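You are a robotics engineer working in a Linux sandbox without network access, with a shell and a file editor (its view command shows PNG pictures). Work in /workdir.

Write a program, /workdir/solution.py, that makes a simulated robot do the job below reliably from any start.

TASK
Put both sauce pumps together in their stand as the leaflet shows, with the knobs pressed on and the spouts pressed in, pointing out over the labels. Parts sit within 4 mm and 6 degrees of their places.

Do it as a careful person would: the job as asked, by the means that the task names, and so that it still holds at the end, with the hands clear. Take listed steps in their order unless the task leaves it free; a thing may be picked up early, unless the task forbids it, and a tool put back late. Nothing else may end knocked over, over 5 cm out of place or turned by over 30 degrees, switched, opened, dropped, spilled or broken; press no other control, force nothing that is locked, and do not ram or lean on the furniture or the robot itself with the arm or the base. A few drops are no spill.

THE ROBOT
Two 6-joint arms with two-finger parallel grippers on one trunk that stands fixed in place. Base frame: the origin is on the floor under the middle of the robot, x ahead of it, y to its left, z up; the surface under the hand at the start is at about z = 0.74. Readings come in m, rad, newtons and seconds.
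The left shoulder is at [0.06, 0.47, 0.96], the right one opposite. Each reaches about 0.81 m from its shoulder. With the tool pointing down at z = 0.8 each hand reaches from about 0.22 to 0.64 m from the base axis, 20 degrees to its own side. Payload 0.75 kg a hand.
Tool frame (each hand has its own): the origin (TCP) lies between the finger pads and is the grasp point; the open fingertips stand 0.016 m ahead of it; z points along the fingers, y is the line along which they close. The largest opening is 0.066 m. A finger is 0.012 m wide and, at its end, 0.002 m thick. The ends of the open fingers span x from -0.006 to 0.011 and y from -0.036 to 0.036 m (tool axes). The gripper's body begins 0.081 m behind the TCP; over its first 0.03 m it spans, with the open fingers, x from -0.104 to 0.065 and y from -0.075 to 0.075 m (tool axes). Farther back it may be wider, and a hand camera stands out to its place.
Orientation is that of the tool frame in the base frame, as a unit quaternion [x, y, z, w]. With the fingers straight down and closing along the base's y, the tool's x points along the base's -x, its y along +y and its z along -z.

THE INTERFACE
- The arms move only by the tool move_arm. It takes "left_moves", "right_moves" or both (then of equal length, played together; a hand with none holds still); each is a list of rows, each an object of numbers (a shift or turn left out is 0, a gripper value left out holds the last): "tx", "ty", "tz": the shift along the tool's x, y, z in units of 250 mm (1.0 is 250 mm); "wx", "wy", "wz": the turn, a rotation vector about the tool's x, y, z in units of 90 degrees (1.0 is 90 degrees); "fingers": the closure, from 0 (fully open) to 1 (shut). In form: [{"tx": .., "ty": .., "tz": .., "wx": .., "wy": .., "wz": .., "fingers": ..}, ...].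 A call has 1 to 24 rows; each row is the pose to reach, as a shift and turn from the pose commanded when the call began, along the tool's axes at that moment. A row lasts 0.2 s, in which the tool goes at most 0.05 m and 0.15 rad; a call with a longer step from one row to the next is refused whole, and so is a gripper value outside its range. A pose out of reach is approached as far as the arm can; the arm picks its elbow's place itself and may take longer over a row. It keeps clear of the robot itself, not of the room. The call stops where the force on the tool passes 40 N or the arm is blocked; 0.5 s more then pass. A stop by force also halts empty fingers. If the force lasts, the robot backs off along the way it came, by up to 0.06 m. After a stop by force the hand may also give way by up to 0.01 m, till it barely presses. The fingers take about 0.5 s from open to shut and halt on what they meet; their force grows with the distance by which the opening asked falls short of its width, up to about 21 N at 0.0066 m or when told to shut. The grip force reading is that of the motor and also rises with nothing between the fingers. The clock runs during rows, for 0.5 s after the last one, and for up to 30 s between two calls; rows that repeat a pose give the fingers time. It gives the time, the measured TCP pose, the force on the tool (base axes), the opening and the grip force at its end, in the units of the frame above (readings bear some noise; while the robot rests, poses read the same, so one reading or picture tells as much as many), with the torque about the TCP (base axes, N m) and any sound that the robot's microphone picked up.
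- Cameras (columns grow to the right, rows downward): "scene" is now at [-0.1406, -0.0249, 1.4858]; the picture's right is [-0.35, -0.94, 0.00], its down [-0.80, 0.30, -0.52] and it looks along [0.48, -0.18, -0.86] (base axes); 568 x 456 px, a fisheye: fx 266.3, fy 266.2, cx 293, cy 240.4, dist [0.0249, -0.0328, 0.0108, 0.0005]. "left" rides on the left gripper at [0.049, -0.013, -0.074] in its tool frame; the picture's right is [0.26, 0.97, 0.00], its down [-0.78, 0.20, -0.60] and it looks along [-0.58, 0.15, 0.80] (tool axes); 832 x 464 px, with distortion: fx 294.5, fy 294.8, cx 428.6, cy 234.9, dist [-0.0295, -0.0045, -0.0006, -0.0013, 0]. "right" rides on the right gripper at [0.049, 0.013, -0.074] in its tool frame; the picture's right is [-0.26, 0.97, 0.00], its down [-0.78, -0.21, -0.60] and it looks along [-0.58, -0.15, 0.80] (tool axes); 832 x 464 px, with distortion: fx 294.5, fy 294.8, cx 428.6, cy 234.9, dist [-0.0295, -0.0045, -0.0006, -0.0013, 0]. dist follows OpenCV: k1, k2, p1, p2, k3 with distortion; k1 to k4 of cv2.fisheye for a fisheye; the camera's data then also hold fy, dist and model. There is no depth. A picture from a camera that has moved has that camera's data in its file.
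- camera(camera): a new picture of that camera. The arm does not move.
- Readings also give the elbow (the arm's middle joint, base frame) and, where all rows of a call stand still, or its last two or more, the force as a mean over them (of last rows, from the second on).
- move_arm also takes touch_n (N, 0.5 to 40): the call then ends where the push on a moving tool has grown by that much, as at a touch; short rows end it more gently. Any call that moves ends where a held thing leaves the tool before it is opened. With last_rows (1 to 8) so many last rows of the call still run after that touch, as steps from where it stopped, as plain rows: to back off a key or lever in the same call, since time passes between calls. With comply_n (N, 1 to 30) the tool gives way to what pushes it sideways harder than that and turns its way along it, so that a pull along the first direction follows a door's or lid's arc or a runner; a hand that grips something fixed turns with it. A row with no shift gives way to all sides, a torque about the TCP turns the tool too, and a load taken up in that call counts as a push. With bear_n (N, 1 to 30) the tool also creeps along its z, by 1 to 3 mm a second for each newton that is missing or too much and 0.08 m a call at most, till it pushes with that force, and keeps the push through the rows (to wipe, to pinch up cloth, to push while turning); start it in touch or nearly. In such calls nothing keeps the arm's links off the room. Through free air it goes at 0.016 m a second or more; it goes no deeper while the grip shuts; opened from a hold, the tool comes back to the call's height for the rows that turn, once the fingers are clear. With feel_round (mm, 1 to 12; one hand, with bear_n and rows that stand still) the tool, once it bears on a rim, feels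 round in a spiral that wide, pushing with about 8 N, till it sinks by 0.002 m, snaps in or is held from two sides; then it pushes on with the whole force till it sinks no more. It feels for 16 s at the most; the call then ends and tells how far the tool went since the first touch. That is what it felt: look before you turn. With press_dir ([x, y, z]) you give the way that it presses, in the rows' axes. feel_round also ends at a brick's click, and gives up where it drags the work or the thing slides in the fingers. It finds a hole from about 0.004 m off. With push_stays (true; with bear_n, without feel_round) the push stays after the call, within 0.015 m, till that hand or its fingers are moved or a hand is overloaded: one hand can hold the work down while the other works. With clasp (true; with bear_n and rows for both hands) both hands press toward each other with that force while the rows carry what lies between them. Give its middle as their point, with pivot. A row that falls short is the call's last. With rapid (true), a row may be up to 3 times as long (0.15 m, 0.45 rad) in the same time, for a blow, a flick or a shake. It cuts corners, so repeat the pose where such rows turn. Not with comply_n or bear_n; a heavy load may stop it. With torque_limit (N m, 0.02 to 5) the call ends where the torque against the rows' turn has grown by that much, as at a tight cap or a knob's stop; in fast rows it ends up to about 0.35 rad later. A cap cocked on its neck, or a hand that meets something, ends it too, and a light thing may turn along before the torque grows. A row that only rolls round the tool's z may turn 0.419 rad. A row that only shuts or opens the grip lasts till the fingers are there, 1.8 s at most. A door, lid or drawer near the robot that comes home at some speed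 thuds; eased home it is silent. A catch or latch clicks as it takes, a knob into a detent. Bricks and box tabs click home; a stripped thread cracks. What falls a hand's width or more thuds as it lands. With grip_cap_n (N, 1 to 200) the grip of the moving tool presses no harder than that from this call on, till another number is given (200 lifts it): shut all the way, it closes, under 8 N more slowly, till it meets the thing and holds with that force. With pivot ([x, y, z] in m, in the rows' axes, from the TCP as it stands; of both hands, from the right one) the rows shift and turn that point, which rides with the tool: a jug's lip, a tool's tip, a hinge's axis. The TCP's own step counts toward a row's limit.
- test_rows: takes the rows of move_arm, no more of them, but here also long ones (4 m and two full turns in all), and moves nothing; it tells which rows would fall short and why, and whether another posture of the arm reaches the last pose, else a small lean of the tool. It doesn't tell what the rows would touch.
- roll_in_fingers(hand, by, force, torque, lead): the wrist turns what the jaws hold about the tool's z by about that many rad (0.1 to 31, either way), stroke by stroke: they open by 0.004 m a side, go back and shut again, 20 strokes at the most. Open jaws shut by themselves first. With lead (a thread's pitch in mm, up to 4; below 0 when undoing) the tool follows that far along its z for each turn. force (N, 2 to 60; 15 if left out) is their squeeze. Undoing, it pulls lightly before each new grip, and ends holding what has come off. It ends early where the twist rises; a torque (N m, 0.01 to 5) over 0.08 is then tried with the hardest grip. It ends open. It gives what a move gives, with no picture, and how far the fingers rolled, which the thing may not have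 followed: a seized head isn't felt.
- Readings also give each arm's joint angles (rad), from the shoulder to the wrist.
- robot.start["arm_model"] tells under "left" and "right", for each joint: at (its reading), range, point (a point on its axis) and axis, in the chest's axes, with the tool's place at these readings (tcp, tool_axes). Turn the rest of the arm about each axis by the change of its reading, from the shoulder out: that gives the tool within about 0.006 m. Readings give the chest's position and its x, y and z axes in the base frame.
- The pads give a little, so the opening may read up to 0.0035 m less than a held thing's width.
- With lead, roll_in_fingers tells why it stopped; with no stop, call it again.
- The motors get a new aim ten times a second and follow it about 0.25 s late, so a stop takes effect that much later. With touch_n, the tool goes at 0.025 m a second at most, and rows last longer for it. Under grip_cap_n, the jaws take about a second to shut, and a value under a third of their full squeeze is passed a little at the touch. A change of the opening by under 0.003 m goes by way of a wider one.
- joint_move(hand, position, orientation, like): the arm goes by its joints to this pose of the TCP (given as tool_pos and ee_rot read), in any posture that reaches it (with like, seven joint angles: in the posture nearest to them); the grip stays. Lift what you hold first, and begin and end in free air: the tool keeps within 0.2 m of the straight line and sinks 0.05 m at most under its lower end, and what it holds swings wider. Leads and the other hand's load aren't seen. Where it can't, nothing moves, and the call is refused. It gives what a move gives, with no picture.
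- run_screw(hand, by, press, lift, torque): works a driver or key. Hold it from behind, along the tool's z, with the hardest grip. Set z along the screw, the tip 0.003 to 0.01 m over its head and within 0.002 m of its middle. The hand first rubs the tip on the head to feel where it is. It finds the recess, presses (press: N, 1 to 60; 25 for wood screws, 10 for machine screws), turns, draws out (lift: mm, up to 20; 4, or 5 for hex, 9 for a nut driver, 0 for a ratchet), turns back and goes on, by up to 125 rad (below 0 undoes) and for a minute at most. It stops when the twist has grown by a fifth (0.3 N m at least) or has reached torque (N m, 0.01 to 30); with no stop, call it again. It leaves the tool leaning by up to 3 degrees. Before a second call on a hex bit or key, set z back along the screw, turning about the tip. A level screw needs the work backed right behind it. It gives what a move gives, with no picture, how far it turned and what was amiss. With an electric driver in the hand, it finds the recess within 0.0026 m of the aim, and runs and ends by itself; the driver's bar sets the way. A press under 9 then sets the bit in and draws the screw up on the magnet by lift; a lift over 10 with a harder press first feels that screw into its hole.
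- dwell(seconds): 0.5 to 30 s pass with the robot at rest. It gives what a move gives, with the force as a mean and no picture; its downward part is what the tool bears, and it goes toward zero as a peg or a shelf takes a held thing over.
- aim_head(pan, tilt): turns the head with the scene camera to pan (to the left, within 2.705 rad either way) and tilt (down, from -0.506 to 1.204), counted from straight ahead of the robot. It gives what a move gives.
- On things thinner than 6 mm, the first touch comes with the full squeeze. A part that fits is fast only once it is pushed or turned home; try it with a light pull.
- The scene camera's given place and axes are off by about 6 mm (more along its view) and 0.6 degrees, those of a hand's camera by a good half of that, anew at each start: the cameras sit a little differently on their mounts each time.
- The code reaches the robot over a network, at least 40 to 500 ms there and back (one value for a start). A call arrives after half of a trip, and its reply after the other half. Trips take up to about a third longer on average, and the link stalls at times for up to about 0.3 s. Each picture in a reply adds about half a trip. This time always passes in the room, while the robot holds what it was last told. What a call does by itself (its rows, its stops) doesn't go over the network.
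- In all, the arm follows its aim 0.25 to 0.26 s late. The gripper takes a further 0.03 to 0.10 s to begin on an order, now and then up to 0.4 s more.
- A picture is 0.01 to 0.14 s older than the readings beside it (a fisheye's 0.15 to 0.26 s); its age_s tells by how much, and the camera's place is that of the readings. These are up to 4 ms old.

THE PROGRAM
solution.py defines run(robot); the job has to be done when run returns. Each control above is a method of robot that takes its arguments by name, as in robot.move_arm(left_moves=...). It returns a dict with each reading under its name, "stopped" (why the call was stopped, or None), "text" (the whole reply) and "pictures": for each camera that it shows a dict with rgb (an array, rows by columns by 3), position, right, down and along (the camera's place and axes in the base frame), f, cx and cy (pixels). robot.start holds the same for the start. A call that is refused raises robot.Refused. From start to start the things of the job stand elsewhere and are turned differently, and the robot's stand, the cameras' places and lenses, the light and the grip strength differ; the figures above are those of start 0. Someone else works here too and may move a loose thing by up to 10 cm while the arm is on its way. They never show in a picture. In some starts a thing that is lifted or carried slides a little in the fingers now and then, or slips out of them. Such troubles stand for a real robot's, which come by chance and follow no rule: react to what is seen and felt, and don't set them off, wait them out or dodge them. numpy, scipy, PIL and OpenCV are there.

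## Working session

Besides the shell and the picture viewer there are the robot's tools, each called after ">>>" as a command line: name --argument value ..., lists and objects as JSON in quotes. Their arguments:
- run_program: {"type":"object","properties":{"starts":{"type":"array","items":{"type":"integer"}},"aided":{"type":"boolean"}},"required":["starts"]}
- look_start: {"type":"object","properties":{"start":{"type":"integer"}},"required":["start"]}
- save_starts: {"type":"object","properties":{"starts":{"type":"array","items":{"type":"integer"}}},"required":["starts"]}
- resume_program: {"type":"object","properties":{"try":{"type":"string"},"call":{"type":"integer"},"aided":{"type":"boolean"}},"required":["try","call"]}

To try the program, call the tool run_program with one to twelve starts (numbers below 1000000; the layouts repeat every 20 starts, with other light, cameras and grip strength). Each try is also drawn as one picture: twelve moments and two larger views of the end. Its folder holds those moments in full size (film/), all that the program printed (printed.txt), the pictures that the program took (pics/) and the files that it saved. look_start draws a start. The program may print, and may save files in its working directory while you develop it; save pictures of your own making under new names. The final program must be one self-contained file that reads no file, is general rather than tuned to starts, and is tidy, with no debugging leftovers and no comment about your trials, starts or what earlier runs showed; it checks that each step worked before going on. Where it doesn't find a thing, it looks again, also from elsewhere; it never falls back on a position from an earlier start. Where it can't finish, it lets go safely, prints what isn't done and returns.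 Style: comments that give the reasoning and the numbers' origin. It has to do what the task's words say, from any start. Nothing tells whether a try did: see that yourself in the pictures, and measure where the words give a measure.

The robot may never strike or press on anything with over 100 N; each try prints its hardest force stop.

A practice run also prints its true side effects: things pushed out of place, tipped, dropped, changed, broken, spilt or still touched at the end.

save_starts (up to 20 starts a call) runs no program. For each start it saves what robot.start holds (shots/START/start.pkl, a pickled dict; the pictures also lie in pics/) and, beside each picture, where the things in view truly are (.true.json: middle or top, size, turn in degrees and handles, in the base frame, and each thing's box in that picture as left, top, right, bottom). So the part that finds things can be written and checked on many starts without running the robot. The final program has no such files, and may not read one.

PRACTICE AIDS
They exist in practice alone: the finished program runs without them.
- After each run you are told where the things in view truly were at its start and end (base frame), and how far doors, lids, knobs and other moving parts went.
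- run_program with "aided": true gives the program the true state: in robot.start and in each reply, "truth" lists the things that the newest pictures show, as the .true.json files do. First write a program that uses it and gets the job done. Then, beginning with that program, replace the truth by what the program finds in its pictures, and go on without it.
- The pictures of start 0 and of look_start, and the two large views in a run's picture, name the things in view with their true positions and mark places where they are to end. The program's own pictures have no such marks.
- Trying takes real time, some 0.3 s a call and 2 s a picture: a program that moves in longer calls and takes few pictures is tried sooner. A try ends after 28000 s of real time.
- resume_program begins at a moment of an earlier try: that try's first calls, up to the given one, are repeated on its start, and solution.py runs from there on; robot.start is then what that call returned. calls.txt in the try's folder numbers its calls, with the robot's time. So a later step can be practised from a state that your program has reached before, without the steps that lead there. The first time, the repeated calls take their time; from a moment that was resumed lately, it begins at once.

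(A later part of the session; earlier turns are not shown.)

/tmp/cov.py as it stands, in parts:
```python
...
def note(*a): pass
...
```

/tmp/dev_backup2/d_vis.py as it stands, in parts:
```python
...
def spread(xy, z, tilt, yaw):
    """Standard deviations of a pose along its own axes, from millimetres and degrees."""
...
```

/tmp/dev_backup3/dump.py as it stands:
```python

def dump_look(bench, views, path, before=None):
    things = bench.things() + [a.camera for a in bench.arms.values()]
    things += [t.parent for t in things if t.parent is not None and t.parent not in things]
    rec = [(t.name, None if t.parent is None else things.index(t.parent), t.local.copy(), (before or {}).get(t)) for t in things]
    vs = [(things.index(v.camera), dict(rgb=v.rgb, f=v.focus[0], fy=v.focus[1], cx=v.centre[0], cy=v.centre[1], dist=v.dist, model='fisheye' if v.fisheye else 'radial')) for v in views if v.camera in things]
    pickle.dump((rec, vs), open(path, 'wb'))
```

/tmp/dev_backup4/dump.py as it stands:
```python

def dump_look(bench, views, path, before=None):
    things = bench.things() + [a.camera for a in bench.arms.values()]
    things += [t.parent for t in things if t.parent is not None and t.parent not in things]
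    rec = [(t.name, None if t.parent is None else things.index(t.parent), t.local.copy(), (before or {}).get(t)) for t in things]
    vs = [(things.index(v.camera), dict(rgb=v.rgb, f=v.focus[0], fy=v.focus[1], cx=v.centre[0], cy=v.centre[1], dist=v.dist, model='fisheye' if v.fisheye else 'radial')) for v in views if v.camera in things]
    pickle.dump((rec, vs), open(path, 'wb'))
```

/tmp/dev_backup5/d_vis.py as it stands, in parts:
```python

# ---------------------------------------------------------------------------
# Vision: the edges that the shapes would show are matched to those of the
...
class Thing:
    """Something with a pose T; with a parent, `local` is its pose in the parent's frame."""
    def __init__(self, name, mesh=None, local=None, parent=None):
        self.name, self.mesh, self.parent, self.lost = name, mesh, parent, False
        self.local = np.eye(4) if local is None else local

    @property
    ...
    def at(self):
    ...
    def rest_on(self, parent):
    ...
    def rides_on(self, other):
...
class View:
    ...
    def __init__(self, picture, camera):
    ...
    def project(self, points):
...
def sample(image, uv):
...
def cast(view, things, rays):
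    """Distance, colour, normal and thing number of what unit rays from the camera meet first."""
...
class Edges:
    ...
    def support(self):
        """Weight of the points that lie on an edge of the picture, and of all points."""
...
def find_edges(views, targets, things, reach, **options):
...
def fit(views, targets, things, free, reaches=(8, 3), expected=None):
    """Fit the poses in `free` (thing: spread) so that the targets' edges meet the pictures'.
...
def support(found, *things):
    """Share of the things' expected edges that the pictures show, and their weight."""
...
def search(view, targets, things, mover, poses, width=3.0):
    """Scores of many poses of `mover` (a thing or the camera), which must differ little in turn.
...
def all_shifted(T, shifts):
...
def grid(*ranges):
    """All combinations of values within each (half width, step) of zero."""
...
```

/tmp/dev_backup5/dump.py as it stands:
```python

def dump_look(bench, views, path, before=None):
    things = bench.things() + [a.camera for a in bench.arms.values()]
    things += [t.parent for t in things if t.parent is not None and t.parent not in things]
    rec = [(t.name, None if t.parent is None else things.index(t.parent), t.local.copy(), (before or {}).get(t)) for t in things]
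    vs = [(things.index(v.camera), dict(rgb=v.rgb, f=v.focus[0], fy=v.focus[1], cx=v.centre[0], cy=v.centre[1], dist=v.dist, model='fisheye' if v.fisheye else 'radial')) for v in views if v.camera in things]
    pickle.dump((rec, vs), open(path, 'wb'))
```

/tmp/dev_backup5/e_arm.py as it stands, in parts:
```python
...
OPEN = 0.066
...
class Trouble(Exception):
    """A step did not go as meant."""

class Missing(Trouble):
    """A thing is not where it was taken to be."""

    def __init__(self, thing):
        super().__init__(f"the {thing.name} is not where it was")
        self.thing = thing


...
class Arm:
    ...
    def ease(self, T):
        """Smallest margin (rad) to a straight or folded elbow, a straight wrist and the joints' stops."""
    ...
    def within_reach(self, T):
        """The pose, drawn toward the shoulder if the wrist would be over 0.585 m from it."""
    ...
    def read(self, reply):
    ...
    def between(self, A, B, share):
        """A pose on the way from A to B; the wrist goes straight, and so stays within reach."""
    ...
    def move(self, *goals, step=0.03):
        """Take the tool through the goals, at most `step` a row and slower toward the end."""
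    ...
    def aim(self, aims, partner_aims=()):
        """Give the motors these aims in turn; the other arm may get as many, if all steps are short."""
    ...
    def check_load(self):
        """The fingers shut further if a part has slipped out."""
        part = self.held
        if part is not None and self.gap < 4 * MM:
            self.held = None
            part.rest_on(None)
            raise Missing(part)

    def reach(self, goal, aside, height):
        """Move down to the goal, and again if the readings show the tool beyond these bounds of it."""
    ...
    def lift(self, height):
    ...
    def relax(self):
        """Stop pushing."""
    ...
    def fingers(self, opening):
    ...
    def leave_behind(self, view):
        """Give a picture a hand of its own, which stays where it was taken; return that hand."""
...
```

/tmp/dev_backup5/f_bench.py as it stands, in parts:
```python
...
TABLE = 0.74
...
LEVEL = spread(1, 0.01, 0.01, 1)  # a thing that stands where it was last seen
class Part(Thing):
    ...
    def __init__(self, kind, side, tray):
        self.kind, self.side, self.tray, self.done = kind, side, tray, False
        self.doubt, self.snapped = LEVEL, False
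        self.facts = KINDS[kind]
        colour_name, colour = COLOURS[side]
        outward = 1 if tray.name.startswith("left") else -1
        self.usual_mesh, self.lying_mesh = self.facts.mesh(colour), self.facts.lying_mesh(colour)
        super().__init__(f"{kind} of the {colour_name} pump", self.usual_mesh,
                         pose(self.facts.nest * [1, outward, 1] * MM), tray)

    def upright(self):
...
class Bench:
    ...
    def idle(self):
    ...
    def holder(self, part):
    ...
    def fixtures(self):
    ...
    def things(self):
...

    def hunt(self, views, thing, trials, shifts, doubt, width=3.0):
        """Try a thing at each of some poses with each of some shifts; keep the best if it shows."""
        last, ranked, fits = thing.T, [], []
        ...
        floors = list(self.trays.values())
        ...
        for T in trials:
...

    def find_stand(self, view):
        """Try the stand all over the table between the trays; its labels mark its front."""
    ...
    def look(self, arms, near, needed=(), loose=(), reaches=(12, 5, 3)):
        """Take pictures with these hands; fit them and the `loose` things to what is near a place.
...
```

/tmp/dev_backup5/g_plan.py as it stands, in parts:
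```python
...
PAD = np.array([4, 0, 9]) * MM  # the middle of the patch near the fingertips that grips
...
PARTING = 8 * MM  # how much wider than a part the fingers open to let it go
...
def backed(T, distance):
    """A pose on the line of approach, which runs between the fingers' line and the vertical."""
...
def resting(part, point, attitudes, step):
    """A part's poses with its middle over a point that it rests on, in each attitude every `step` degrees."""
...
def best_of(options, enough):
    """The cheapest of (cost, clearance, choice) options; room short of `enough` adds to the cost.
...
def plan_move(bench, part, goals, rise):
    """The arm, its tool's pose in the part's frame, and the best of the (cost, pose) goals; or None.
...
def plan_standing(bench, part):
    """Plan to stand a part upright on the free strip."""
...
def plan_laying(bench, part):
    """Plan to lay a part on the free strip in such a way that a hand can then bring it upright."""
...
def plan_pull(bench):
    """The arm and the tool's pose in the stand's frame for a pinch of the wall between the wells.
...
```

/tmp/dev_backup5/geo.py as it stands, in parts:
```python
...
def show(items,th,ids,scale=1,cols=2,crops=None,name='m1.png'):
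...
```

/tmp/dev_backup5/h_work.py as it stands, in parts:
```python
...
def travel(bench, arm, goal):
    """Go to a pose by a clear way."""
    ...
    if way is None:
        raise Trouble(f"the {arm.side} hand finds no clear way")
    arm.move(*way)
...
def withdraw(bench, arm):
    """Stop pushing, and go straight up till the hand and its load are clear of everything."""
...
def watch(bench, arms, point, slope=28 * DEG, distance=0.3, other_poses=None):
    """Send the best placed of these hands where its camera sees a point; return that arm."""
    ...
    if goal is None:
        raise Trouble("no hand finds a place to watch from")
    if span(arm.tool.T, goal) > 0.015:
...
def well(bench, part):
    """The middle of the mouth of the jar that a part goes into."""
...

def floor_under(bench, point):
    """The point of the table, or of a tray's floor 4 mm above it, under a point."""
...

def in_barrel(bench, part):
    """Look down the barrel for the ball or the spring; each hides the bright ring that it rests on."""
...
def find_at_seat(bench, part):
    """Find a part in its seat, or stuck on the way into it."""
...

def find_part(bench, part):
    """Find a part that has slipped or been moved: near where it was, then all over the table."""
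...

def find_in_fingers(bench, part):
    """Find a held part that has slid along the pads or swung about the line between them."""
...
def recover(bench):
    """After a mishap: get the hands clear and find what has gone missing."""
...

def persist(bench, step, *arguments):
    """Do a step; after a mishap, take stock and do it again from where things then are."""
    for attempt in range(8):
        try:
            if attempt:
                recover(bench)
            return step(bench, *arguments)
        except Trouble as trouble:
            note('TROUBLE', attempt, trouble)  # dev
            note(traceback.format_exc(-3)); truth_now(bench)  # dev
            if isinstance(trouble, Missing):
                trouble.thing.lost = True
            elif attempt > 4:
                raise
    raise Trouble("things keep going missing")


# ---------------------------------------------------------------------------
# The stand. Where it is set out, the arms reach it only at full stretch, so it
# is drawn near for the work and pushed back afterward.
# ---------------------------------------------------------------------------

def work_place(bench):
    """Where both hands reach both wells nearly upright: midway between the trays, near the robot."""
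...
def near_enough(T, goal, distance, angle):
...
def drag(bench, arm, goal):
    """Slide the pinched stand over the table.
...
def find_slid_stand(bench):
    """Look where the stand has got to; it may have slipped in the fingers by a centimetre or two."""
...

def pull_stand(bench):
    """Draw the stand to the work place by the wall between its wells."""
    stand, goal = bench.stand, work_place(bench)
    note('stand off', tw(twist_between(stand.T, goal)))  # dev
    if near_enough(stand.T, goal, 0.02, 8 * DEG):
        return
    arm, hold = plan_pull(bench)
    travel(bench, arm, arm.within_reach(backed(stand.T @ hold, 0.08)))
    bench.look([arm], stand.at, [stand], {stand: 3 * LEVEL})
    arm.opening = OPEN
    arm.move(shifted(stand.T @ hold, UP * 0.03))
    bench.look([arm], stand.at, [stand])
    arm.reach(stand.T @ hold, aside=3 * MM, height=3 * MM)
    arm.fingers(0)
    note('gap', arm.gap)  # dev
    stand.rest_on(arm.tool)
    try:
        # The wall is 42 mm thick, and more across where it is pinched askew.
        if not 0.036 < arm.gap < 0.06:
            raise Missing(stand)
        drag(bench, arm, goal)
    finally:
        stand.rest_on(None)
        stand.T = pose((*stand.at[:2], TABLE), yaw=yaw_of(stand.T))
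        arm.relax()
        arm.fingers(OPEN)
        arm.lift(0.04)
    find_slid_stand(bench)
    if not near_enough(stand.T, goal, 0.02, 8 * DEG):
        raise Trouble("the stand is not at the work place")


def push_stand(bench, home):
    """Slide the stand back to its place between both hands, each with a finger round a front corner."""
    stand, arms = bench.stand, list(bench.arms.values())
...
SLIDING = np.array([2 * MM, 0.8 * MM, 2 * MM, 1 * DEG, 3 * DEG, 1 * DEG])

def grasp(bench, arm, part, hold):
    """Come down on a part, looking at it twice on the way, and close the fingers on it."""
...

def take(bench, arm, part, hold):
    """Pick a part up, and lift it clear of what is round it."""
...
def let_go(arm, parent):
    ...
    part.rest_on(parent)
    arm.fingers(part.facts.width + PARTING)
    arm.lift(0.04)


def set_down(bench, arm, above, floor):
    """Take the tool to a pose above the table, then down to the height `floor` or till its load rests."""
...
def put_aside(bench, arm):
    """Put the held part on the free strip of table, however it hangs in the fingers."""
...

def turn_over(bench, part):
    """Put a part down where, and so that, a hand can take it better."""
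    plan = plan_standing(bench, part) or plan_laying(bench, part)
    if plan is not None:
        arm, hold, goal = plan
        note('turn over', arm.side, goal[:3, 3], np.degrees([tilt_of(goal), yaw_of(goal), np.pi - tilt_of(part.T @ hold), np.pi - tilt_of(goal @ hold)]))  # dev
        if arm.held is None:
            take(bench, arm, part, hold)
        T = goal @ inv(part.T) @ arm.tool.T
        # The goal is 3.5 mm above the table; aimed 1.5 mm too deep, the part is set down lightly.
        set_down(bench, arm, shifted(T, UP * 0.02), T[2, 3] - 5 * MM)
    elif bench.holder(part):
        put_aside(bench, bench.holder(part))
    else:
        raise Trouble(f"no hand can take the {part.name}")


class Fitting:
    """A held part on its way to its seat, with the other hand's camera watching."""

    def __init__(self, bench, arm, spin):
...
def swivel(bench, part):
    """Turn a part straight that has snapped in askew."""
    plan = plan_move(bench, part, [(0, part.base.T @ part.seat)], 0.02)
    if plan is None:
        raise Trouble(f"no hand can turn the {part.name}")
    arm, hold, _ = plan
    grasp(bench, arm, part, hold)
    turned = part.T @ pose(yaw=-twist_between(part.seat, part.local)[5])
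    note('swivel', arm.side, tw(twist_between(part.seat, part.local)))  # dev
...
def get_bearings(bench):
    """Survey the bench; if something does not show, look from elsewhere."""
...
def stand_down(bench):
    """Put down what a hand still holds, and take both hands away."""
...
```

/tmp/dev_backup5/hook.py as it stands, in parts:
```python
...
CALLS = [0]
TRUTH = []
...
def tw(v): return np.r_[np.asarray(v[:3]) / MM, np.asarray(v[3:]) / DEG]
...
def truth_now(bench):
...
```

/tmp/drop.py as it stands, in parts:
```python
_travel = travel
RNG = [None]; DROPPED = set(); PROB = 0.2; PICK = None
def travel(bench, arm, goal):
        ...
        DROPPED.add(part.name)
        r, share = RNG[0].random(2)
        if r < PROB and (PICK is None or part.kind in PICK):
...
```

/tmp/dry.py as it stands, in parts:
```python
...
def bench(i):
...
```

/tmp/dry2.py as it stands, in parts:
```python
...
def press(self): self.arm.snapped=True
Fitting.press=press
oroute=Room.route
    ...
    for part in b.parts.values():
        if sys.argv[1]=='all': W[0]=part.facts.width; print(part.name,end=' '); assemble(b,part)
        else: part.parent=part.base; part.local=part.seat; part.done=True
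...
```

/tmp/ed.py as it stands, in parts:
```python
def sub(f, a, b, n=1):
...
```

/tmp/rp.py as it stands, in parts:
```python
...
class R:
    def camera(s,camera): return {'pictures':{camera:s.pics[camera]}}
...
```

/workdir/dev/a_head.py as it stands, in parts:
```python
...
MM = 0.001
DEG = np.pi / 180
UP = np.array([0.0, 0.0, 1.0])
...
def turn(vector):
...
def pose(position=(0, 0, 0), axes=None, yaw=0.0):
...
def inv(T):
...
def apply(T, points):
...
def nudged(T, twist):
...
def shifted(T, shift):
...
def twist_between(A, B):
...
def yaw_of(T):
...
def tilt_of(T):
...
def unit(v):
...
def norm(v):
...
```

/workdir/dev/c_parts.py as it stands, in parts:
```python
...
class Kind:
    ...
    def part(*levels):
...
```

```bash
cd /workdir; cat > /tmp/e40.py <<'E'
import sys; sys.path.insert(0,'/tmp')
from ed import *
H='/workdir/dev/h_work.py'; F='/workdir/dev/f_bench.py'; A='/workdir/dev/e_arm.py'; G='/workdir/dev/g_plan.py'; D='/workdir/dev/d_vis.py'
sub(A,'''        if part is not None and self.gap < 4 * MM:''','''        if part is not None and self.gap < min(4 * MM, self.width - 3.5 * MM):  # the pads give by up to 3.5 mm''')
sub(A,'''class Missing(Trouble):''','''class NoWay(Trouble):
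    """A place that a hand cannot get to."""


class Missing(Trouble):''')
sub(G,'holder.tool.T, holder.gap)]','holder.tool.T, holder.width)]')
sub(H,'raise Trouble(f"the {arm.side} hand finds no clear way")','raise NoWay(f"the {arm.side} hand finds no clear way")')
sub(H,'raise Trouble("no hand finds a place to watch from")','raise NoWay("no hand finds a place to watch from")')
between(H,'def pull_stand(bench):','def push_stand(','''def pull_stand(bench):
    """Draw the stand to the work place by one of its walls."""
    stand, place = bench.stand, work_place(bench)
    note('stand off', tw(twist_between(stand.T, place)))  # dev
    if near_enough(stand.T, place, 0.02, 8 * DEG):
        return
    arm, hold, width, goal = plan_pull(bench, place)
    note('pull', arm.side, width)  # dev
    travel(bench, arm, arm.within_reach(backed(stand.T @ hold, 0.08)))
    bench.look([arm], stand.at, [stand], {stand: 3 * LEVEL})
    arm.opening = min(OPEN, width + 0.024)
    arm.move(shifted(stand.T @ hold, UP * 0.03))
    bench.look([arm], stand.at, [stand])
    arm.reach(stand.T @ hold, aside=3 * MM, height=3 * MM)
    arm.fingers(0)
    note('gap', arm.gap)  # dev
    stand.rest_on(arm.tool)
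    try:
        # The wall is wider across where it is pinched askew.
        if not -6 * MM < arm.gap - width < 18 * MM:
            raise Missing(stand)
        drag(bench, arm, goal)
    finally:
        stand.rest_on(None)
        stand.T = pose((*stand.at[:2], TABLE), yaw=yaw_of(stand.T))
        arm.relax()
        arm.fingers(width + 0.024)
        arm.lift(0.04)
    find_slid_stand(bench)
    if not near_enough(stand.T, place, 0.02, 8 * DEG):
        raise Trouble("the stand is not at the work place")


''')
between(H,'def grasp(bench, arm, part, hold):','def set_down(','''def grasp(bench, part, plan):
    """Come down on a part, looking at it twice on the way, and close the fingers on it."""
    arm, hold, width, _ = plan
    travel(bench, arm, arm.within_reach(backed(part.T @ hold, 0.06)))
    bench.look([arm], part.at, [part], {part: part.doubt})
    arm.opening, arm.width = min(OPEN, width + APPROACH), width
    arm.move(arm.within_reach(backed(part.T @ hold, 0.02)))
    bench.look([arm], part.at, [part], {part: part.doubt})
    arm.reach(part.T @ hold, aside=2 * MM, height=1.5 * MM)
    note('at grasp', tw(twist_between(part.T @ hold, arm.tool.T)))  # dev
    arm.fingers(0)
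    note('gap', arm.gap, 'moved', tw(twist_between(part.T @ hold, arm.tool.T)))  # dev
    # The pads give, so the opening reads about 1 mm less than the part is wide.
    if abs(arm.gap - width + 1 * MM) > 3 * MM:
        arm.fingers(max(arm.gap, width) + PARTING)
        raise Missing(part)


def take(bench, part, plan):
    """Pick a part up, and lift it clear of what is round it."""
    arm = plan.arm
    grasp(bench, part, plan)
    # A part that lay may swing down as it is lifted; one that is stuck in its seat has to leave it.
    lay = not part.upright()
    rise = 0.09 if lay else 0.035
    if part.parent is part.base:
        rise = max(rise, part.gates[0].rise() + 0.02)
    part.rest_on(Thing("grip", None, pose(PAD), arm.tool))
    # The fingers have centred the part between them.
    part.local = shifted(part.local, [0, -apply(part.local @ plan.hold, PAD)[1], 0])
    arm.held = part
    arm.lift(rise)
    note('lifted, gap', arm.gap)  # dev
    if lay:
        bench.look([arm], part.at, [part], {part.parent: SLIDING})


def let_go(arm, parent):
    """Open the fingers a little and draw them off upward."""
    part, arm.held = arm.held, None
    part.rest_on(parent)
    arm.fingers(arm.width + PARTING)
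    arm.lift(0.04)


''')
between(H,'def turn_over(bench, part):','class Fitting:','''def turn_over(bench, part):
    """Put a part down where, and so that, a hand can take it better."""
    plan = plan_standing(bench, part) or plan_laying(bench, part)
    if plan is not None:
        arm = plan.arm
        note('turn over', arm.side, plan.goal[:3, 3], np.degrees([tilt_of(plan.goal), yaw_of(plan.goal), np.pi - tilt_of(part.T @ plan.hold), np.pi - tilt_of(plan.goal @ plan.hold)]), apply(plan.hold, PAD) * 1000)  # dev
        if arm.held is None:
            take(bench, part, plan)
        travel(bench, arm, shifted(plan.goal, UP * 0.03) @ inv(part.T) @ arm.tool.T)
        bench.look([arm], part.at, [part], {part.parent: SLIDING})
        T = plan.goal @ inv(part.T) @ arm.tool.T
        # The goal is 3.5 mm above the table; aimed 1.5 mm too deep, the part is set down lightly.
        set_down(bench, arm, shifted(T, UP * 0.02), T[2, 3] - 5 * MM)
    elif bench.holder(part):
        put_aside(bench, bench.holder(part))
    else:
        raise Trouble(f"no hand can take the {part.name}")


''')
sub(H,'''    plan = plan_move(bench, part, [(0, part.base.T @ part.seat)], 0.02)
''','''    plan = best_of(moves(bench, part, part.facts.grips[:1], [(0, part.base.T @ part.seat)], 0.02), 5 * MM)[1]
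''')
sub(H,'''    arm, hold, _ = plan
    grasp(bench, arm, part, hold)
''','''    arm = plan.arm
    grasp(bench, part, plan)
''')
sub(H,'''        arm.fingers(part.facts.width + PARTING)
    arm.lift(0.04)''','''        arm.fingers(plan.width + PARTING)
    arm.lift(0.04)''')
sub(H,'''        arm, hold, goal = plan
        note('plan\'''','''        arm, hold, _, goal = plan
        note('plan\'''')
sub(H,'take(bench, arm, part, hold)','take(bench, part, plan)')
between(H,'def find_part(bench, part):','def find_in_fingers(','''def views_of(bench, point):
    """Pictures of a point on the table, from each of three slopes that a hand can get to."""
    views = []
    for slope in np.array([75, 52, 32]) * DEG:
        with contextlib.suppress(NoWay):
            arm = watch(bench, bench.idle(), point + UP * 0.015, slope, 0.28)
            bench.look([arm], point)
            arm.leave_behind(bench.views[0])
            views += bench.views
    dump_views(bench, views, point)  # dev
    return views


def strays(bench, views, centre):
    """Up to three places where the bare table or a tray's floor shows edges, the plainest first."""
    spots = floor_under(bench, grid((0.2, 0.002), (0.2, 0.002), (0, 1)) + centre)
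    shape, total, count = (len(np.unique(spots[:, 0])), -1), 0, 0
    for view in views:
        rays, uv = apply(inv(view.camera.T), spots), view.project(spots)
        depth = cast(view, bench.things() + view.hand, unit(rays))[0]
        bare = (depth > np.linalg.norm(rays, axis=1) - 1 * MM) & view.inside(uv) & (rays[:, 2] > 0.1)
        # The edges of known things are kept 4 mm off.
        bare = cv2.erode(bare.reshape(shape).astype(np.uint8), np.ones((5, 5)))
        contrast = cv2.morphologyEx(np.log(view.image + 25), cv2.MORPH_GRADIENT, np.ones((3, 3))).max(2)
        total, count = total + bare * (sample(contrast, uv.reshape(*shape, 2)) > 0.15), count + bare
    score, found = cv2.GaussianBlur(total / np.maximum(count, 1), (0, 0), 6).ravel(), []
    while len(found) < 3 and score.max() > 0.03:
        found.append(spots[score.argmax()])
        note('stray', found[-1] * 1000, round(score.max(), 2))  # dev
        score[np.linalg.norm(spots - found[-1], axis=1) < 0.05] = 0
    return found


def find_near(bench, views, part, spot):
    """Try a part in each way that it can rest there: first flat, then also leaning on something."""
    flat = [np.eye(3), *part.facts.lies]
    leaning = [turn([*tip, 0]) @ axes for axes in flat for tip in grid(*[(16 * DEG, 15.99 * DEG)] * 2)]
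    # The nests, the trays' rims and a lid's plate are about 10 mm high.
    first = resting(part, spot, flat, 15) + resting(part, spot + UP * 0.01, flat, 15)
    for trials, least in ((first, 0.65), (first + resting(part, spot, leaning * (len(flat) > 1), 15), 0.5)):
        if not part.facts.turns:  # only the axis of a round part counts
            trials = {(T[:3, 2:].round(3) + 0.0).tobytes(): T for T in trials}.values()
        if bench.hunt(views, part, trials, grid((0.04, 0.0025), (0.04, 0.0025), (0, 1)), spread(3, 3, 6, 6), least=least):
            part.doubt = spread(2, 1, 2, 3)
            return True
    return False


def find_part(bench, part):
    """Find a part that has slipped or been moved: near where it was, then all over the table."""
    last = floor_under(bench, apply(part.T, part.mesh.middle))
    middle = (bench.trays["left"].at + bench.trays["right"].at) / 2
    if norm((last - well(bench, part))[:2]) < 0.06 and find_at_seat(bench, part):
        return True
    part.rest_on(None)
    for centre in (last, part.tray.at, middle - [0.15, 0, 0], middle, 2 * middle - part.tray.at):
        views = views_of(bench, centre)
        for spot in strays(bench, views, centre) if views else []:
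            # The open fingers hide much of what is more than 5 cm off the middle of a picture.
            closer = views if norm(spot - centre) < 0.05 else views_of(bench, spot)
            if closer and find_near(bench, closer, part, spot):
                return True
    return False


''')
between(H,'def floor_under(bench, point):','def in_barrel(','''def floor_under(bench, points):
    """The points of the table, or of a tray's floor 4 mm above it, under some points."""
    inside = [(np.abs(apply(inv(tray.T), points) - tray.mesh.middle)[..., :2] < [0.162, 0.132]).all(-1)
              for tray in bench.trays.values()]
    return points * [1, 1, 0] + np.multiply.outer(TABLE + 4 * MM * np.any(inside, axis=0), UP)


''')
between(H,'def persist(','# ------','''def persist(bench, step, *arguments):
    """Do a step; after a mishap, take stock and do it again from where things then are."""
    failures = 0
    for attempt in range(14):
        try:
            if attempt:
                recover(bench)
            return step(bench, *arguments)
        except Missing as missing:
            note('TROUBLE', attempt, missing)  # dev
            note(traceback.format_exc(-3)); truth_now(bench)  # dev
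            missing.thing.lost = True
        except Trouble as trouble:
            note('TROUBLE', attempt, trouble)  # dev
            note(traceback.format_exc(-3)); truth_now(bench)  # dev
            failures += 1
            if failures > 4:
                raise
    raise Trouble("things keep going missing")


''')
sub(F,'''        self.usual_mesh, self.lying_mesh = self.facts.mesh(colour), self.facts.lying_mesh(colour)
        super().__init__(f"{kind} of the {colour_name} pump", self.usual_mesh,
                         pose(self.facts.nest * [1, outward, 1] * MM), tray)
''','''        self.lying_mesh = self.facts.lying_mesh(colour)
        super().__init__(f"{kind} of the {colour_name} pump", self.facts.mesh(colour),
                         pose(self.facts.nest * [1, outward, 1] * MM), tray)

    @property
    def mesh(self):
        return self.lying_mesh if self.parent is None and not self.upright() else self.shape
''')
sub(D,'''        self.name, self.mesh, self.parent, self.lost = name, mesh, parent, False
        self.local = np.eye(4) if local is None else local
''','''        self.name, self.shape, self.parent, self.lost = name, mesh, parent, False
        self.local = np.eye(4) if local is None else local

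    @property
    def mesh(self):
        return self.shape
''')
between(F,'    def hunt(','    def find_stand(','''    def hunt(self, views, thing, trials, shifts, doubt, width=3.0, least=0.4):
        """Try a thing at each of some poses with each of some shifts.

        The best is kept if the pictures show at least a share of its edges."""
        last, ranked, fits = thing.T, [], []
        others = [t for t in self.things() if not t.rides_on(thing)]
        targets = [thing] + [t for t in self.fixtures() if t.rides_on(thing) and t is not thing]
        floors = list(self.trays.values())
        middles = cKDTree([apply(t.T, t.mesh.middle) for t in others if t not in floors])
        for T in trials:
            thing.T, poses = T, all_shifted(T, shifts)
            scores = sum(search(view, targets, targets + floors, thing, poses, width) for view in views)
            # The other pump's parts look the same.
            scores[middles.query(apply(T, thing.mesh.middle) + shifts)[0] < 8 * MM] = -1
            ranked.append((scores.max(), poses[scores.argmax()]))
        for _, T in sorted(ranked, key=lambda pair: -pair[0])[:8]:
            thing.T = T
            share, weight = support(fit(views, targets, targets + others, {thing: doubt}, (round(2 * width), 3)))
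            # A few edges may match by chance, and up to a third of many.
            fits.append(((share - 0.33) * weight, share * weight / (weight + 10), thing.T))
        _, share, T = max(fits, key=lambda result: result[0])
        note('hunt', thing.name, len(trials), 'trials', np.array([f[1] for f in fits]), round(share, 2), apply(T, thing.mesh.middle) * 1000, np.degrees([tilt_of(T), yaw_of(T)]))  # dev
        thing.T = T  # dev
        show('hunt', views, find_edges(views, targets, targets + others, 3))  # dev
        thing.T = T if share > least else last
        return share > least

''')
E
python /tmp/e40.py; grep -n "self.held" dev/e_arm.py | head -3; grep -n "\.mesh = \|usual_mesh\|facts\.width\|facts\.grip\b" dev/[a-h]_*.py; cat dev/build.py; sed -n 9,24p dev/e_arm.py
```

```text
60:        self.opening, self.held, self.snapped = OPEN, None, False
229:        part = self.held
231:            self.held = None
dev/f_bench.py:20:        self.usual_mesh, self.lying_mesh = self.facts.mesh(colour), self.facts.lying_mesh(colour)
dev/f_bench.py:21:        super().__init__(f"{kind} of the {colour_name} pump", self.usual_mesh,
dev/h_work.py:128:            for part.mesh, attitudes, step in ((part.usual_mesh, [np.eye(3)], 15 if part.facts.turns else 360),
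dev/h_work.py:311:    arm.opening = min(OPEN, part.facts.width + PARTING + 6 * MM)
dev/h_work.py:319:    if abs(arm.gap - part.facts.width + 1 * MM) > 3 * MM:
dev/h_work.py:320:        arm.fingers(max(arm.gap, part.facts.width) + PARTING)
dev/h_work.py:334:    off = apply(inv(arm.tool.T) @ part.T, UP * part.facts.grip)[1]
dev/h_work.py:336:    arm.held, part.mesh = part, part.usual_mesh
dev/h_work.py:347:    arm.fingers(part.facts.width + PARTING)
dev/h_work.py:480:        arm.fingers(part.facts.width + PARTING)
"""build.py final | build.py dev [main.py]"""
import sys, glob, re, os
mode = sys.argv[1]
files = sorted(glob.glob('/workdir/dev/[a-z]_*.py'))
text = ''.join(open(f).read().rstrip('\n') + '\n\n\n' for f in files)
if mode == 'final':
    text = ''.join(l for l in text.splitlines(True) if not l.rstrip().endswith('# dev'))
    text = text.replace('#final ', '')
    text = re.sub(r'\n{4,}', '\n\n\n', text).rstrip('\n') + '\n'
else:
    text += open('/workdir/dev/dbg.py').read() + open('/workdir/dev/hook.py').read() + open('/workdir/dev/dump.py').read()
    for extra in sys.argv[2:]:
        text += open(extra).read()
    text += '\n_run = run\ndef run(robot): hooked(_run, robot)\n'
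open('/workdir/solution.py', 'w').write(text)
compile(text, 'solution.py', 'exec')
print(len(text.splitlines()), 'lines')
class Trouble(Exception):
    """A step did not go as meant."""


class Missing(Trouble):
    """A thing is not where it was taken to be."""

    def __init__(self, thing):
        super().__init__(f"the {thing.name} is not where it was")
        self.thing = thing


def droop(q):
    """How far (rad) the joints' commands must lead them to bear the arm's own weight.

    The figures here and in `play` are fitted to commands and readings of moves in free air."""Traceback (most recent call last):
  File "/tmp/e40.py", line 4, in <module>
    sub(A,'''        if part is not None and self.gap < 4 * MM:''','''        if part is not None and self.gap < min(4 * MM, self.width - 3.5 * MM):  # the pads give by up to 3.5 mm''')
    ~~~^^^^^^^^^^^^^^^^^^^^^^^^^^^^^^^^^^^^^^^^^^^^^^^^^^^^^^^^^^^^^^^^^^^^^^^^^^^^^^^^^^^^^^^^^^^^^^^^^^^^^^^^^^^^^^^^^^^^^^^^^^^^^^^^^^^^^^^^^^^^^^^^^^^^^^^^^^^^^^^^^^^^^^^^^^^^^^^^^^
  File "/tmp/ed.py", line 3, in sub
    s=open(f).read(); assert s.count(a)>=1, (f,a); open(f,'w').write(s.replace(a,b) if n==0 else s.replace(a,b,n))
      ~~~~^^^
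FileNotFoundError: [Errno 2] No such file or directory: '/workdir/dev//workdir/dev/e_arm.py'
```

```bash
cd /workdir; cat /tmp/ed.py; sed -i "s#='/workdir/dev/#='#g" /tmp/e40.py; python /tmp/e40.py && python - <<'E'
import sys; sys.path.insert(0,'/tmp')
from ed import *
sub('e_arm.py','self.opening, self.held, self.snapped = OPEN, None, False','self.opening, self.held, self.width, self.snapped = OPEN, None, 0.0, False')
open('/workdir/dev/dump.py','a').write('''

def dump_views(bench, views, point):
    rec = {t.name: (t.parent and t.parent.name, t.local.copy(), t.T, t.lost) for t in (*bench.trays.values(), bench.stand, *bench.parts.values())}
    vs = [(dict(rgb=v.rgb, f=v.focus[0], fy=v.focus[1], cx=v.centre[0], cy=v.centre[1], dist=v.dist, model='radial'), v.camera.parent.T, v.camera.local, [h.local for h in v.hand]) for v in views]
    pickle.dump((rec, vs, point, TRUTH[:]), open(f'views{CALLS[0]:04d}.pkl', 'wb'))
''')
E
grep -n "\.mesh = \|usual_mesh\|facts\.width\|facts\.grip\b" dev/[a-h]_*.py
sed -i 's/W\[0\]=part.facts.width/W[0]=part.facts.grips[0][1]-.001/' /tmp/dry2.py; export OMP_NUM_THREADS=1; time python /tmp/dry2.py all 4 2>&1 | cut -c1-150 | tail -22
```

```text
def sub(f, a, b, n=1):
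    f='/workdir/dev/'+f
    s=open(f).read(); assert s.count(a)>=1, (f,a); open(f,'w').write(s.replace(a,b) if n==0 else s.replace(a,b,n))
def between(f, a, b, new):
    f='/workdir/dev/'+f
    s=open(f).read(); i=s.index(a); j=len(s) if b is None else s.index(b,i); open(f,'w').write(s[:i]+new+s[j:])
4 [ 0.57 -0.05] -29 [ 0.4  -0.05  0.74]
jar of the red pump plan left lean 20.0 [-0.31  1.08  0.76  0.13  0.97 -0.36] [-1.05  1.02  0.86  0.34  1.1  -1.18]
jar of the yellow pump plan right lean 0.0 [0.1  1.05 0.77 0.   1.31 0.14] [0.82 0.85 1.15 0.   1.15 0.82]
barrel of the red pump plan left lean 30.0 [-0.39  1.16  0.66  0.09  0.8  -0.18] [-0.83  0.89  1.16 -0.51  0.76  1.06]
barrel of the yellow pump plan right lean 10.0 [ 0.22  1.08  0.76  0.    1.14 -0.  ] [ 0.79  0.76  1.32  0.11  0.91 -0.58]
ball of the red pump plan left lean 10.0 [-0.66  0.91  1.29 -0.03  0.77  0.14] [-0.94  1.01  0.79 -0.02  1.17  0.11]
Traceback (most recent call last):
  File "/tmp/dry2.py", line 35, in <module>
    if sys.argv[1]=='all': W[0]=part.facts.grips[0][1]-.001; print(part.name,end=' '); assemble(b,part)
                                                                                       ~~~~~~~~^^^^^^^^
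  File "<string>", line 578, in assemble
  File "<string>", line 554, in inspect
  File "<string>", line 93, in in_barrel
IndexError: list index out of range
real	0m14.949s
user	0m14.411s
sys	0m0.472s
```

```bash
cd /workdir; export OMP_NUM_THREADS=1; sed -i 's/^Fitting.press=press/Fitting.press=press; in_barrel=lambda *a:True; support=lambda *a:(1,100)/' /tmp/dry2.py; time python /tmp/dry2.py all 4 2>&1 | cut -c1-110 | tail -14
python - <<'E'
s=open('/tmp/drop.py').read()
s=s.replace("PROB = 0.2","PROB = 0.45").replace("r, share = RNG[0].random(2)","r, share = RNG[0].random(2); share *= 0.1")
open('/tmp/drop.py','w').write(s)
E
python dev/build.py dev /tmp/drop.py
```

```text
ball of the yellow pump plan right lean 0.0 [0.54 0.75 1.6  0.   0.79 0.05] [ 0.82  0.83  1.12 -0.    1.2   0.
spring of the red pump plan left lean 15.0 [-0.59  1.03  1.03  0.03  0.82 -0.09] [-0.94  0.93  0.93 -0.03  1.0
spring of the yellow pump plan right lean 0.0 [ 0.45  0.9   1.27  0.    0.97 -0.04] [ 0.82  0.82  1.11 -0.    
piston of the red pump plan right lean 15.0 [ 0.36  1.09  0.8  -0.04  1.    0.15] [ 0.93  0.89  0.94  0.03  1.
piston of the yellow pump plan left lean 35.0 [-0.47  1.23  0.62 -0.05  0.69  0.08] [-1.03  1.01  0.81 -0.01  
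lid of the red pump plan left lean 15.0 [-0.31  0.8   1.51 -0.21  0.6   0.64] [-0.96  0.93  0.92  0.05  1.03 -
lid of the yellow pump plan right lean 0.0 [ 0.16  0.72  1.64  0.    0.77 -0.59] [0.82 0.81 1.11 0.   1.22 0.0
spout of the red pump plan left lean 15.0 [-0.45  1.11  0.89  0.06  0.88 -0.22] [-1.06  0.9   0.94  0.21  1.13
spout of the yellow pump plan right lean 0.0 [ 0.28  1.    1.1   0.    1.05 -0.21] [0.87 0.73 1.21 0.   1.2  0
knob of the red pump plan right lean 15.0 [ 0.25  0.66  1.8   0.42  0.65 -1.62] [ 0.93  0.86  0.88  0.03  1.13
knob of the yellow pump plan left lean 35.0 [-0.75  0.82  1.64  1.04  0.6  -1.87] [-1.03  0.98  0.76 -0.01  0.
pushed [ 15.   0.   0.   0.   0. -20.]
26 [-0.05  0.04]
41s
2183 lines
real	0m42.366s
user	0m41.225s
sys	0m1.135s
```

```bash
cd /workdir; cat > /tmp/finder.py <<'E'


def run(robot):
    bench = Bench(robot); get_bearings(bench); attempt(bench, pull_stand)
    rng = np.random.default_rng(int(robot.start['pictures']['scene']['rgb'].sum()))
    parts = list(bench.parts.values()); order = rng.permutation(len(parts)); n = 0
    for k in order:
        part = parts[k]
        if part.kind in ('jar', 'lid') and rng.random() < .5: continue
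        if n >= 8: break
        n += 1
        try:
            plan = best_of(moves(bench, part, part.facts.grips[:1], [(0, shifted(part.T, UP * .03))], .02), 5 * MM)[1]
            if plan is None: continue
            arm = plan.arm; take(bench, part, plan)
            if rng.random() < .6:
                goal = nudged(arm.tool.T, np.r_[rng.normal(0, .008, 2), rng.uniform(0.005, .03), rng.normal(0, .12, 2), 0])
                if arm.ease(goal) > 0: arm.move(goal)
            note('DROP', part.name, part.at * 1000)
            arm.held = None; arm.fingers(arm.gap + 0.008); arm.aim([arm.q] * 3); arm.held = part
            try: arm.fingers(0)
            except Missing: pass
            part.lost = True; t0 = time.process_time()
            for a in bench.arms.values(): withdraw(bench, a)
            if arm.held: arm.held = None; note('STILL HELD?'); arm.fingers(OPEN); part.rest_on(None)
            ok = find_part(bench, part); part.lost = not ok
            word = part.kind
            tr = [t for t in TRUTH[0] if word in t['name'] and 'centre' in t]; c = apply(part.T, part.mesh.middle)
            t = min(tr, key=lambda t: norm(np.array(t['centre']) - c)) if tr else None
            note('RESULT', part.name, ok, '%.0fs' % (time.process_time() - t0), np.round(c * 1000), 'tilt %.0f' % (tilt_of(part.T) / DEG), t and (np.round((t['centre'] - c) * 1000), t['tilt']))
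        except Trouble as e:
            note('RESULT', part.name, 'trouble', e)
            for a in bench.arms.values():
                a.held = None; part.rest_on(None); a.fingers(OPEN); a.lift(.03); withdraw(bench, a)
    stand_down(bench)
E
python dev/build.py dev /tmp/finder.py
```

```text
2198 lines
```

>>> run_program --starts '[43,44,53,58]' --aided true

```text
start 43: the program ran to its end; ended at 1156 s after 320 calls; force stops 0; side effects: none; picture: runs/023_start43/film.png
truly, at the start (base frame, m): pump stand middle [0.529, -0.056, 0.765], turned -75.0 degrees; red jar middle [0.653, 0.284, 0.791], turned -90.0 degrees; pump barrel middle [0.677, 0.209, 0.788], turned -90.0 degrees; valve ball middle [0.457, 0.136, 0.762], turned -90.0 degrees; pump spring middle [0.532, 0.135, 0.762], turned -90.0 degrees; red piston middle [0.655, -0.245, 0.784], turned -87.0 degrees; pump lid middle [0.508, 0.286, 0.756], turned -90.0 degrees; yellow jar middle [0.649, -0.396, 0.791], turned -87.0 degrees; pump barrel middle [0.669, -0.32, 0.788], turned -87.0 degrees; valve ball middle [0.445, -0.258, 0.762], turned -87.0 degrees; pump spring middle [0.52, -0.253, 0.762], turned -87.0 degrees; yellow piston middle [0.667, 0.134, 0.784], turned -90.0 degrees; pump lid middle [0.504, -0.404, 0.756], turned -87.0 degrees; pump spout middle [0.571, 0.203, 0.77], turned -90.0 degrees; red knob middle [0.459, -0.325, 0.756], turned -87.0 degrees; pump spout middle [0.563, -0.319, 0.77], turned -87.0 degrees
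truly, at the end (base frame, m): pump stand middle [0.409, -0.061, 0.765], turned -91.0 degrees; red jar middle [0.653, 0.284, 0.791], turned -90.0 degrees; pump barrel middle [0.676, 0.209, 0.788], turned -89.0 degrees; valve ball middle [0.457, 0.136, 0.762], turned -90.0 degrees; pump spring middle [0.532, 0.136, 0.762], turned -91.0 degrees; red piston middle [0.655, -0.245, 0.784], turned -87.0 degrees; pump lid middle [0.508, 0.285, 0.756], turned -90.0 degrees; yellow jar middle [0.649, -0.396, 0.791], turned -87.0 degrees; pump barrel middle [0.669, -0.32, 0.788], turned -87.0 degrees; valve ball middle [0.445, -0.258, 0.762], turned -72.0 degrees; pump spring middle [0.52, -0.253, 0.762], turned -87.0 degrees; yellow piston middle [0.667, 0.134, 0.784], turned -90.0 degrees; pump lid middle [0.503, -0.398, 0.756], turned -86.0 degrees; pump spout middle [0.554, 0.188, 0.75], turned -7.0 degrees; red knob middle [0.459, -0.325, 0.756], turned -87.0 degrees; pump spout middle [0.561, -0.319, 0.771], turned -85.0 degrees

start 44: the program ran to its end; ended at 1002 s after 331 calls; force stops 0; side effects: none; picture: runs/023_start44/film.png
truly, at the start (base frame, m): pump stand middle [0.571, -0.053, 0.765], turned -119.0 degrees; red jar middle [0.66, 0.3, 0.791], turned -90.0 degrees; pump barrel middle [0.685, 0.225, 0.788], turned -90.0 degrees; valve ball middle [0.465, 0.15, 0.762], turned -90.0 degrees; pump spring middle [0.54, 0.15, 0.762], turned -90.0 degrees; red piston middle [0.629, -0.264, 0.784], turned -92.0 degrees; pump lid middle [0.515, 0.3, 0.756], turned -90.0 degrees; yellow jar middle [0.609, -0.413, 0.791], turned -92.0 degrees; pump barrel middle [0.636, -0.339, 0.788], turned -92.0 degrees; valve ball middle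 [0.419, -0.256, 0.762], turned -92.0 degrees; pump spring middle [0.494, -0.259, 0.762], turned -92.0 degrees; yellow piston middle [0.675, 0.15, 0.784], turned -90.0 degrees; pump lid middle [0.464, -0.408, 0.756], turned -92.0 degrees; pump spout middle [0.579, 0.218, 0.77], turned -90.0 degrees; red knob middle [0.427, -0.325, 0.756], turned -92.0 degrees; pump spout middle [0.53, -0.328, 0.77], turned -92.0 degrees
truly, at the end (base frame, m): pump stand middle [0.393, -0.057, 0.765], turned -92.0 degrees; red jar middle [0.66, 0.3, 0.791], turned -90.0 degrees; pump barrel middle [0.677, 0.255, 0.788], turned -89.0 degrees; valve ball middle [0.425, 0.207, 0.752], turned 77.0 degrees; pump spring middle [0.54, 0.15, 0.762], turned -90.0 degrees; red piston middle [0.629, -0.264, 0.784], turned -92.0 degrees; pump lid middle [0.515, 0.3, 0.756], turned -90.0 degrees; yellow jar middle [0.609, -0.413, 0.791], turned -92.0 degrees; pump barrel middle [0.639, -0.341, 0.788], turned -93.0 degrees; valve ball middle [0.378, -0.211, 0.752], turned -94.0 degrees; pump spring middle [0.494, -0.259, 0.762], turned -92.0 degrees; yellow piston middle [0.675, 0.151, 0.784], turned -90.0 degrees; pump lid middle [0.464, -0.408, 0.756], turned -92.0 degrees; pump spout middle [0.579, 0.218, 0.77], turned -90.0 degrees; red knob middle [0.446, -0.272, 0.756], turned 66.0 degrees; pump spout middle [0.53, -0.328, 0.77], turned -93.0 degrees

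start 53: the program ran to its end; ended at 1510 s after 377 calls; force stops 0; side effects: none; picture: runs/023_start53/film.png
truly, at the start (base frame, m): pump stand middle [0.606, -0.064, 0.765], turned -93.0 degrees; red jar middle [0.651, 0.294, 0.791], turned -90.0 degrees; pump barrel middle [0.676, 0.219, 0.788], turned -90.0 degrees; valve ball middle [0.455, 0.145, 0.762], turned -90.0 degrees; pump spring middle [0.53, 0.145, 0.762], turned -90.0 degrees; red piston middle [0.623, -0.251, 0.784], turned -85.0 degrees; pump lid middle [0.506, 0.295, 0.756], turned -90.0 degrees; yellow jar middle [0.622, -0.402, 0.791], turned -85.0 degrees; pump barrel middle [0.64, -0.325, 0.788], turned -85.0 degrees; valve ball middle [0.414, -0.271, 0.762], turned -85.0 degrees; pump spring middle [0.489, -0.264, 0.762], turned -85.0 degrees; yellow piston middle [0.665, 0.144, 0.784], turned -90.0 degrees; pump lid middle [0.478, -0.415, 0.756], turned -85.0 degrees; pump spout middle [0.569, 0.213, 0.77], turned -90.0 degrees; red knob middle [0.43, -0.338, 0.756], turned -85.0 degrees; pump spout middle [0.534, -0.328, 0.77], turned -85.0 degrees
truly, at the end (base frame, m): pump stand middle [0.398, -0.062, 0.765], turned -90.0 degrees; red jar middle [0.651, 0.294, 0.791], turned -90.0 degrees; pump barrel middle [0.68, 0.224, 0.788], turned -89.0 degrees; valve ball middle [0.455, 0.145, 0.762], turned -103.0 degrees; pump spring middle [0.53, 0.145, 0.762], turned -90.0 degrees; red piston middle [0.624, -0.251, 0.784], turned -85.0 degrees; pump lid middle [0.506, 0.295, 0.756], turned -90.0 degrees; yellow jar middle [0.622, -0.402, 0.791], turned -85.0 degrees; pump barrel middle [0.639, -0.324, 0.788], turned -85.0 degrees; valve ball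 middle [0.414, -0.271, 0.762], turned -85.0 degrees; pump spring middle [0.502, -0.288, 0.755], turned -151.0 degrees; yellow piston middle [0.665, 0.144, 0.784], turned -90.0 degrees; pump lid middle [0.478, -0.415, 0.756], turned -85.0 degrees; pump spout middle [0.569, 0.213, 0.77], turned -90.0 degrees; red knob middle [0.464, -0.292, 0.756], turned 10.0 degrees; pump spout middle [0.528, -0.341, 0.754], turned 62.0 degrees

start 58: the program ran to its end; ended at 1683 s after 391 calls; force stops 0; side effects: none; picture: runs/023_start58/film.png
truly, at the start (base frame, m): pump stand middle [0.597, -0.048, 0.765], turned -112.0 degrees; red jar middle [0.66, 0.3, 0.791], turned -90.0 degrees; pump barrel middle [0.685, 0.225, 0.788], turned -90.0 degrees; valve ball middle [0.465, 0.15, 0.762], turned -90.0 degrees; pump spring middle [0.54, 0.15, 0.762], turned -90.0 degrees; red piston middle [0.647, -0.241, 0.784], turned -90.0 degrees; pump lid middle [0.515, 0.3, 0.756], turned -90.0 degrees; yellow jar middle [0.633, -0.391, 0.791], turned -90.0 degrees; pump barrel middle [0.658, -0.316, 0.788], turned -90.0 degrees; valve ball middle [0.437, -0.243, 0.762], turned -90.0 degrees; pump spring middle [0.512, -0.242, 0.762], turned -90.0 degrees; yellow piston middle [0.675, 0.15, 0.784], turned -90.0 degrees; pump lid middle [0.488, -0.392, 0.756], turned -90.0 degrees; pump spout middle [0.579, 0.218, 0.77], turned -90.0 degrees; red knob middle [0.448, -0.311, 0.756], turned -90.0 degrees; pump spout middle [0.552, -0.31, 0.77], turned -90.0 degrees
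truly, at the end (base frame, m): pump stand middle [0.527, -0.046, 0.765], turned -113.0 degrees; red jar middle [0.66, 0.3, 0.791], turned -90.0 degrees; pump barrel middle [0.685, 0.225, 0.788], turned -90.0 degrees; valve ball middle [0.465, 0.15, 0.762], turned -90.0 degrees; pump spring middle [0.572, 0.181, 0.755], turned -40.0 degrees; red piston middle [0.647, -0.241, 0.784], turned -90.0 degrees; pump lid middle [0.515, 0.3, 0.756], turned -90.0 degrees; yellow jar middle [0.633, -0.391, 0.791], turned -90.0 degrees; pump barrel middle [0.658, -0.316, 0.788], turned -90.0 degrees; valve ball middle [0.437, -0.243, 0.762], turned -90.0 degrees; pump spring middle [0.512, -0.242, 0.762], turned -90.0 degrees; yellow piston middle [0.698, 0.17, 0.756], turned 79.0 degrees; pump lid middle [0.488, -0.392, 0.756], turned -90.0 degrees; pump spout middle [0.579, 0.218, 0.77], turned -89.0 degrees; red knob middle [0.448, -0.311, 0.756], turned -90.0 degrees; pump spout middle [0.552, -0.31, 0.77], turned -90.0 degrees
Going on, though something is in the right hand's way.
```

```bash
cd /workdir; for d in runs/023*; do echo $d; grep -h "RESULT\|TROUBLE\|Traceback\| pull [lr]" $d/notes.txt | sed 's/ t=[0-9]* r=[0-9]*//; s/ of the//; s/ pump//; s/array//; s/  */ /g' | cut -c1-130; done
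```

```text
runs/023_start43
[14] pull right 0.042
[67] RESULT lid yellow True 489s [ 500. -392. 755.] tilt 1 (([ 3., -6., 1.]), 0)
[147] RESULT spout yellow True 1127s [782. 135. 757.] tilt 16 (([-211., 68., 13.]), 1)
[167] RESULT spout red True 141s [546. 196. 750.] tilt 93 (([ 8., -8., -0.]), 92)
[186] RESULT spring red True 16s [524. 143. 761.] tilt 3 (([ 8., -7., 1.]), 0)
[205] RESULT lid red True 53s [499. 293. 756.] tilt 1 (([ 9., -8., 0.]), 0)
[230] RESULT barrel red True 30s [787. 46. 786.] tilt 22 (([-111., 163., 2.]), 0)
[262] RESULT ball yellow True 14s [ 440. -251. 762.] tilt 1 (([ 5., -7., 0.]), 26)
[316] RESULT piston red True 213s [ 651. -237. 784.] tilt 0 (([ 4., -8., -0.]), 0)
runs/023_start44
[14] pull right 0.016
[32] TROUBLE 0 the stand is not at the work place
[32] Traceback (most recent call last):
[34] pull left 0.042
[106] RESULT spout red True 285s [584. 217. 769.] tilt 1 (([-5., 1., 1.]), 1)
[129] RESULT barrel red True 24s [760. 46. 764.] tilt 79 (([-83., 209., 24.]), 0)
[153] RESULT barrel yellow True 10s [ 779. -212. 757.] tilt 90 (([-140., -129., 31.]), 0)
[179] RESULT knob red True 21s [ 453. -275. 756.] tilt 180 (([-7., 3., 0.]), 180)
[219] RESULT piston yellow True 53s [682. 150. 784.] tilt 0 (([-7., 1., -0.]), 0)
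[275] RESULT spout yellow True 641s [ 538. -330. 769.] tilt 0 (([-8., 2., 1.]), 1)
[301] RESULT ball yellow True 12s [ 384. -214. 752.] tilt 2 (([-6., 3., 0.]), 38)
[327] RESULT ball red True 8s [430. 205. 751.] tilt 1 (([-5., 2., 1.]), 139)
runs/023_start53
[14] pull right 0.042
[58] RESULT ball red True 4s [456. 141. 762.] tilt 0 (([-1., 4., -0.]), 51)
[96] RESULT spout yellow True 715s [ 437. -151. 751.] tilt 109 (([ 91., -190., 3.]), 110)
[123] RESULT barrel red True 42s [779. 166. 757.] tilt 90 (([-99., 58., 31.]), 0)
[155] RESULT knob red True 102s [ 469. -297. 756.] tilt 179 (([-5., 5., 0.]), 180)
[270] RESULT spring yellow False 690s [ 497. -272. 814.] tilt 11 (([ 5., -16., -59.]), 90)
[326] RESULT piston red True 309s [ 626. -255. 786.] tilt 0 (([-2., 4., -2.]), 0)
[345] RESULT spring red True 16s [532. 140. 762.] tilt 2 (([-2., 5., 0.]), 0)
[373] RESULT barrel yellow True 30s [ 787. -196. 793.] tilt 13 (([-148., -128., -5.]), 0)
runs/023_start58
[14] pull right 0.016
[32] TROUBLE 0 the stand is not at the work place
[32] Traceback (most recent call last):
[34] pull right 0.042
[40] TROUBLE 1 something is in the right hand's way
[40] Traceback (most recent call last):
[43] pull right 0.042
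[48] TROUBLE 2 something is in the right hand's way
[48] Traceback (most recent call last):
[50] pull right 0.042
[55] TROUBLE 3 something is in the right hand's way
[55] Traceback (most recent call last):
[58] pull right 0.042
[63] TROUBLE 4 something is in the right hand's way
[63] Traceback (most recent call last):
[71] RESULT ball yellow trouble something is in the right hand's way
[191] RESULT spout red False 1354s [579. 208. 806.] tilt 0 (([ 0., 10., -36.]), 1)
[237] RESULT piston yellow True 104s [702. 159. 753.] tilt 103 (([-4., 11., 3.]), 103)
[242] RESULT spout yellow trouble something is in the right hand's way
[253] RESULT spring yellow trouble something is in the right hand's way
[264] RESULT piston red trouble something is in the right hand's way
[376] RESULT spring red True 832s [ 443. -114. 761.] tilt 17 (([ 69., -128., 1.]), 0)
[381] RESULT knob red trouble something is in the right hand's way
```

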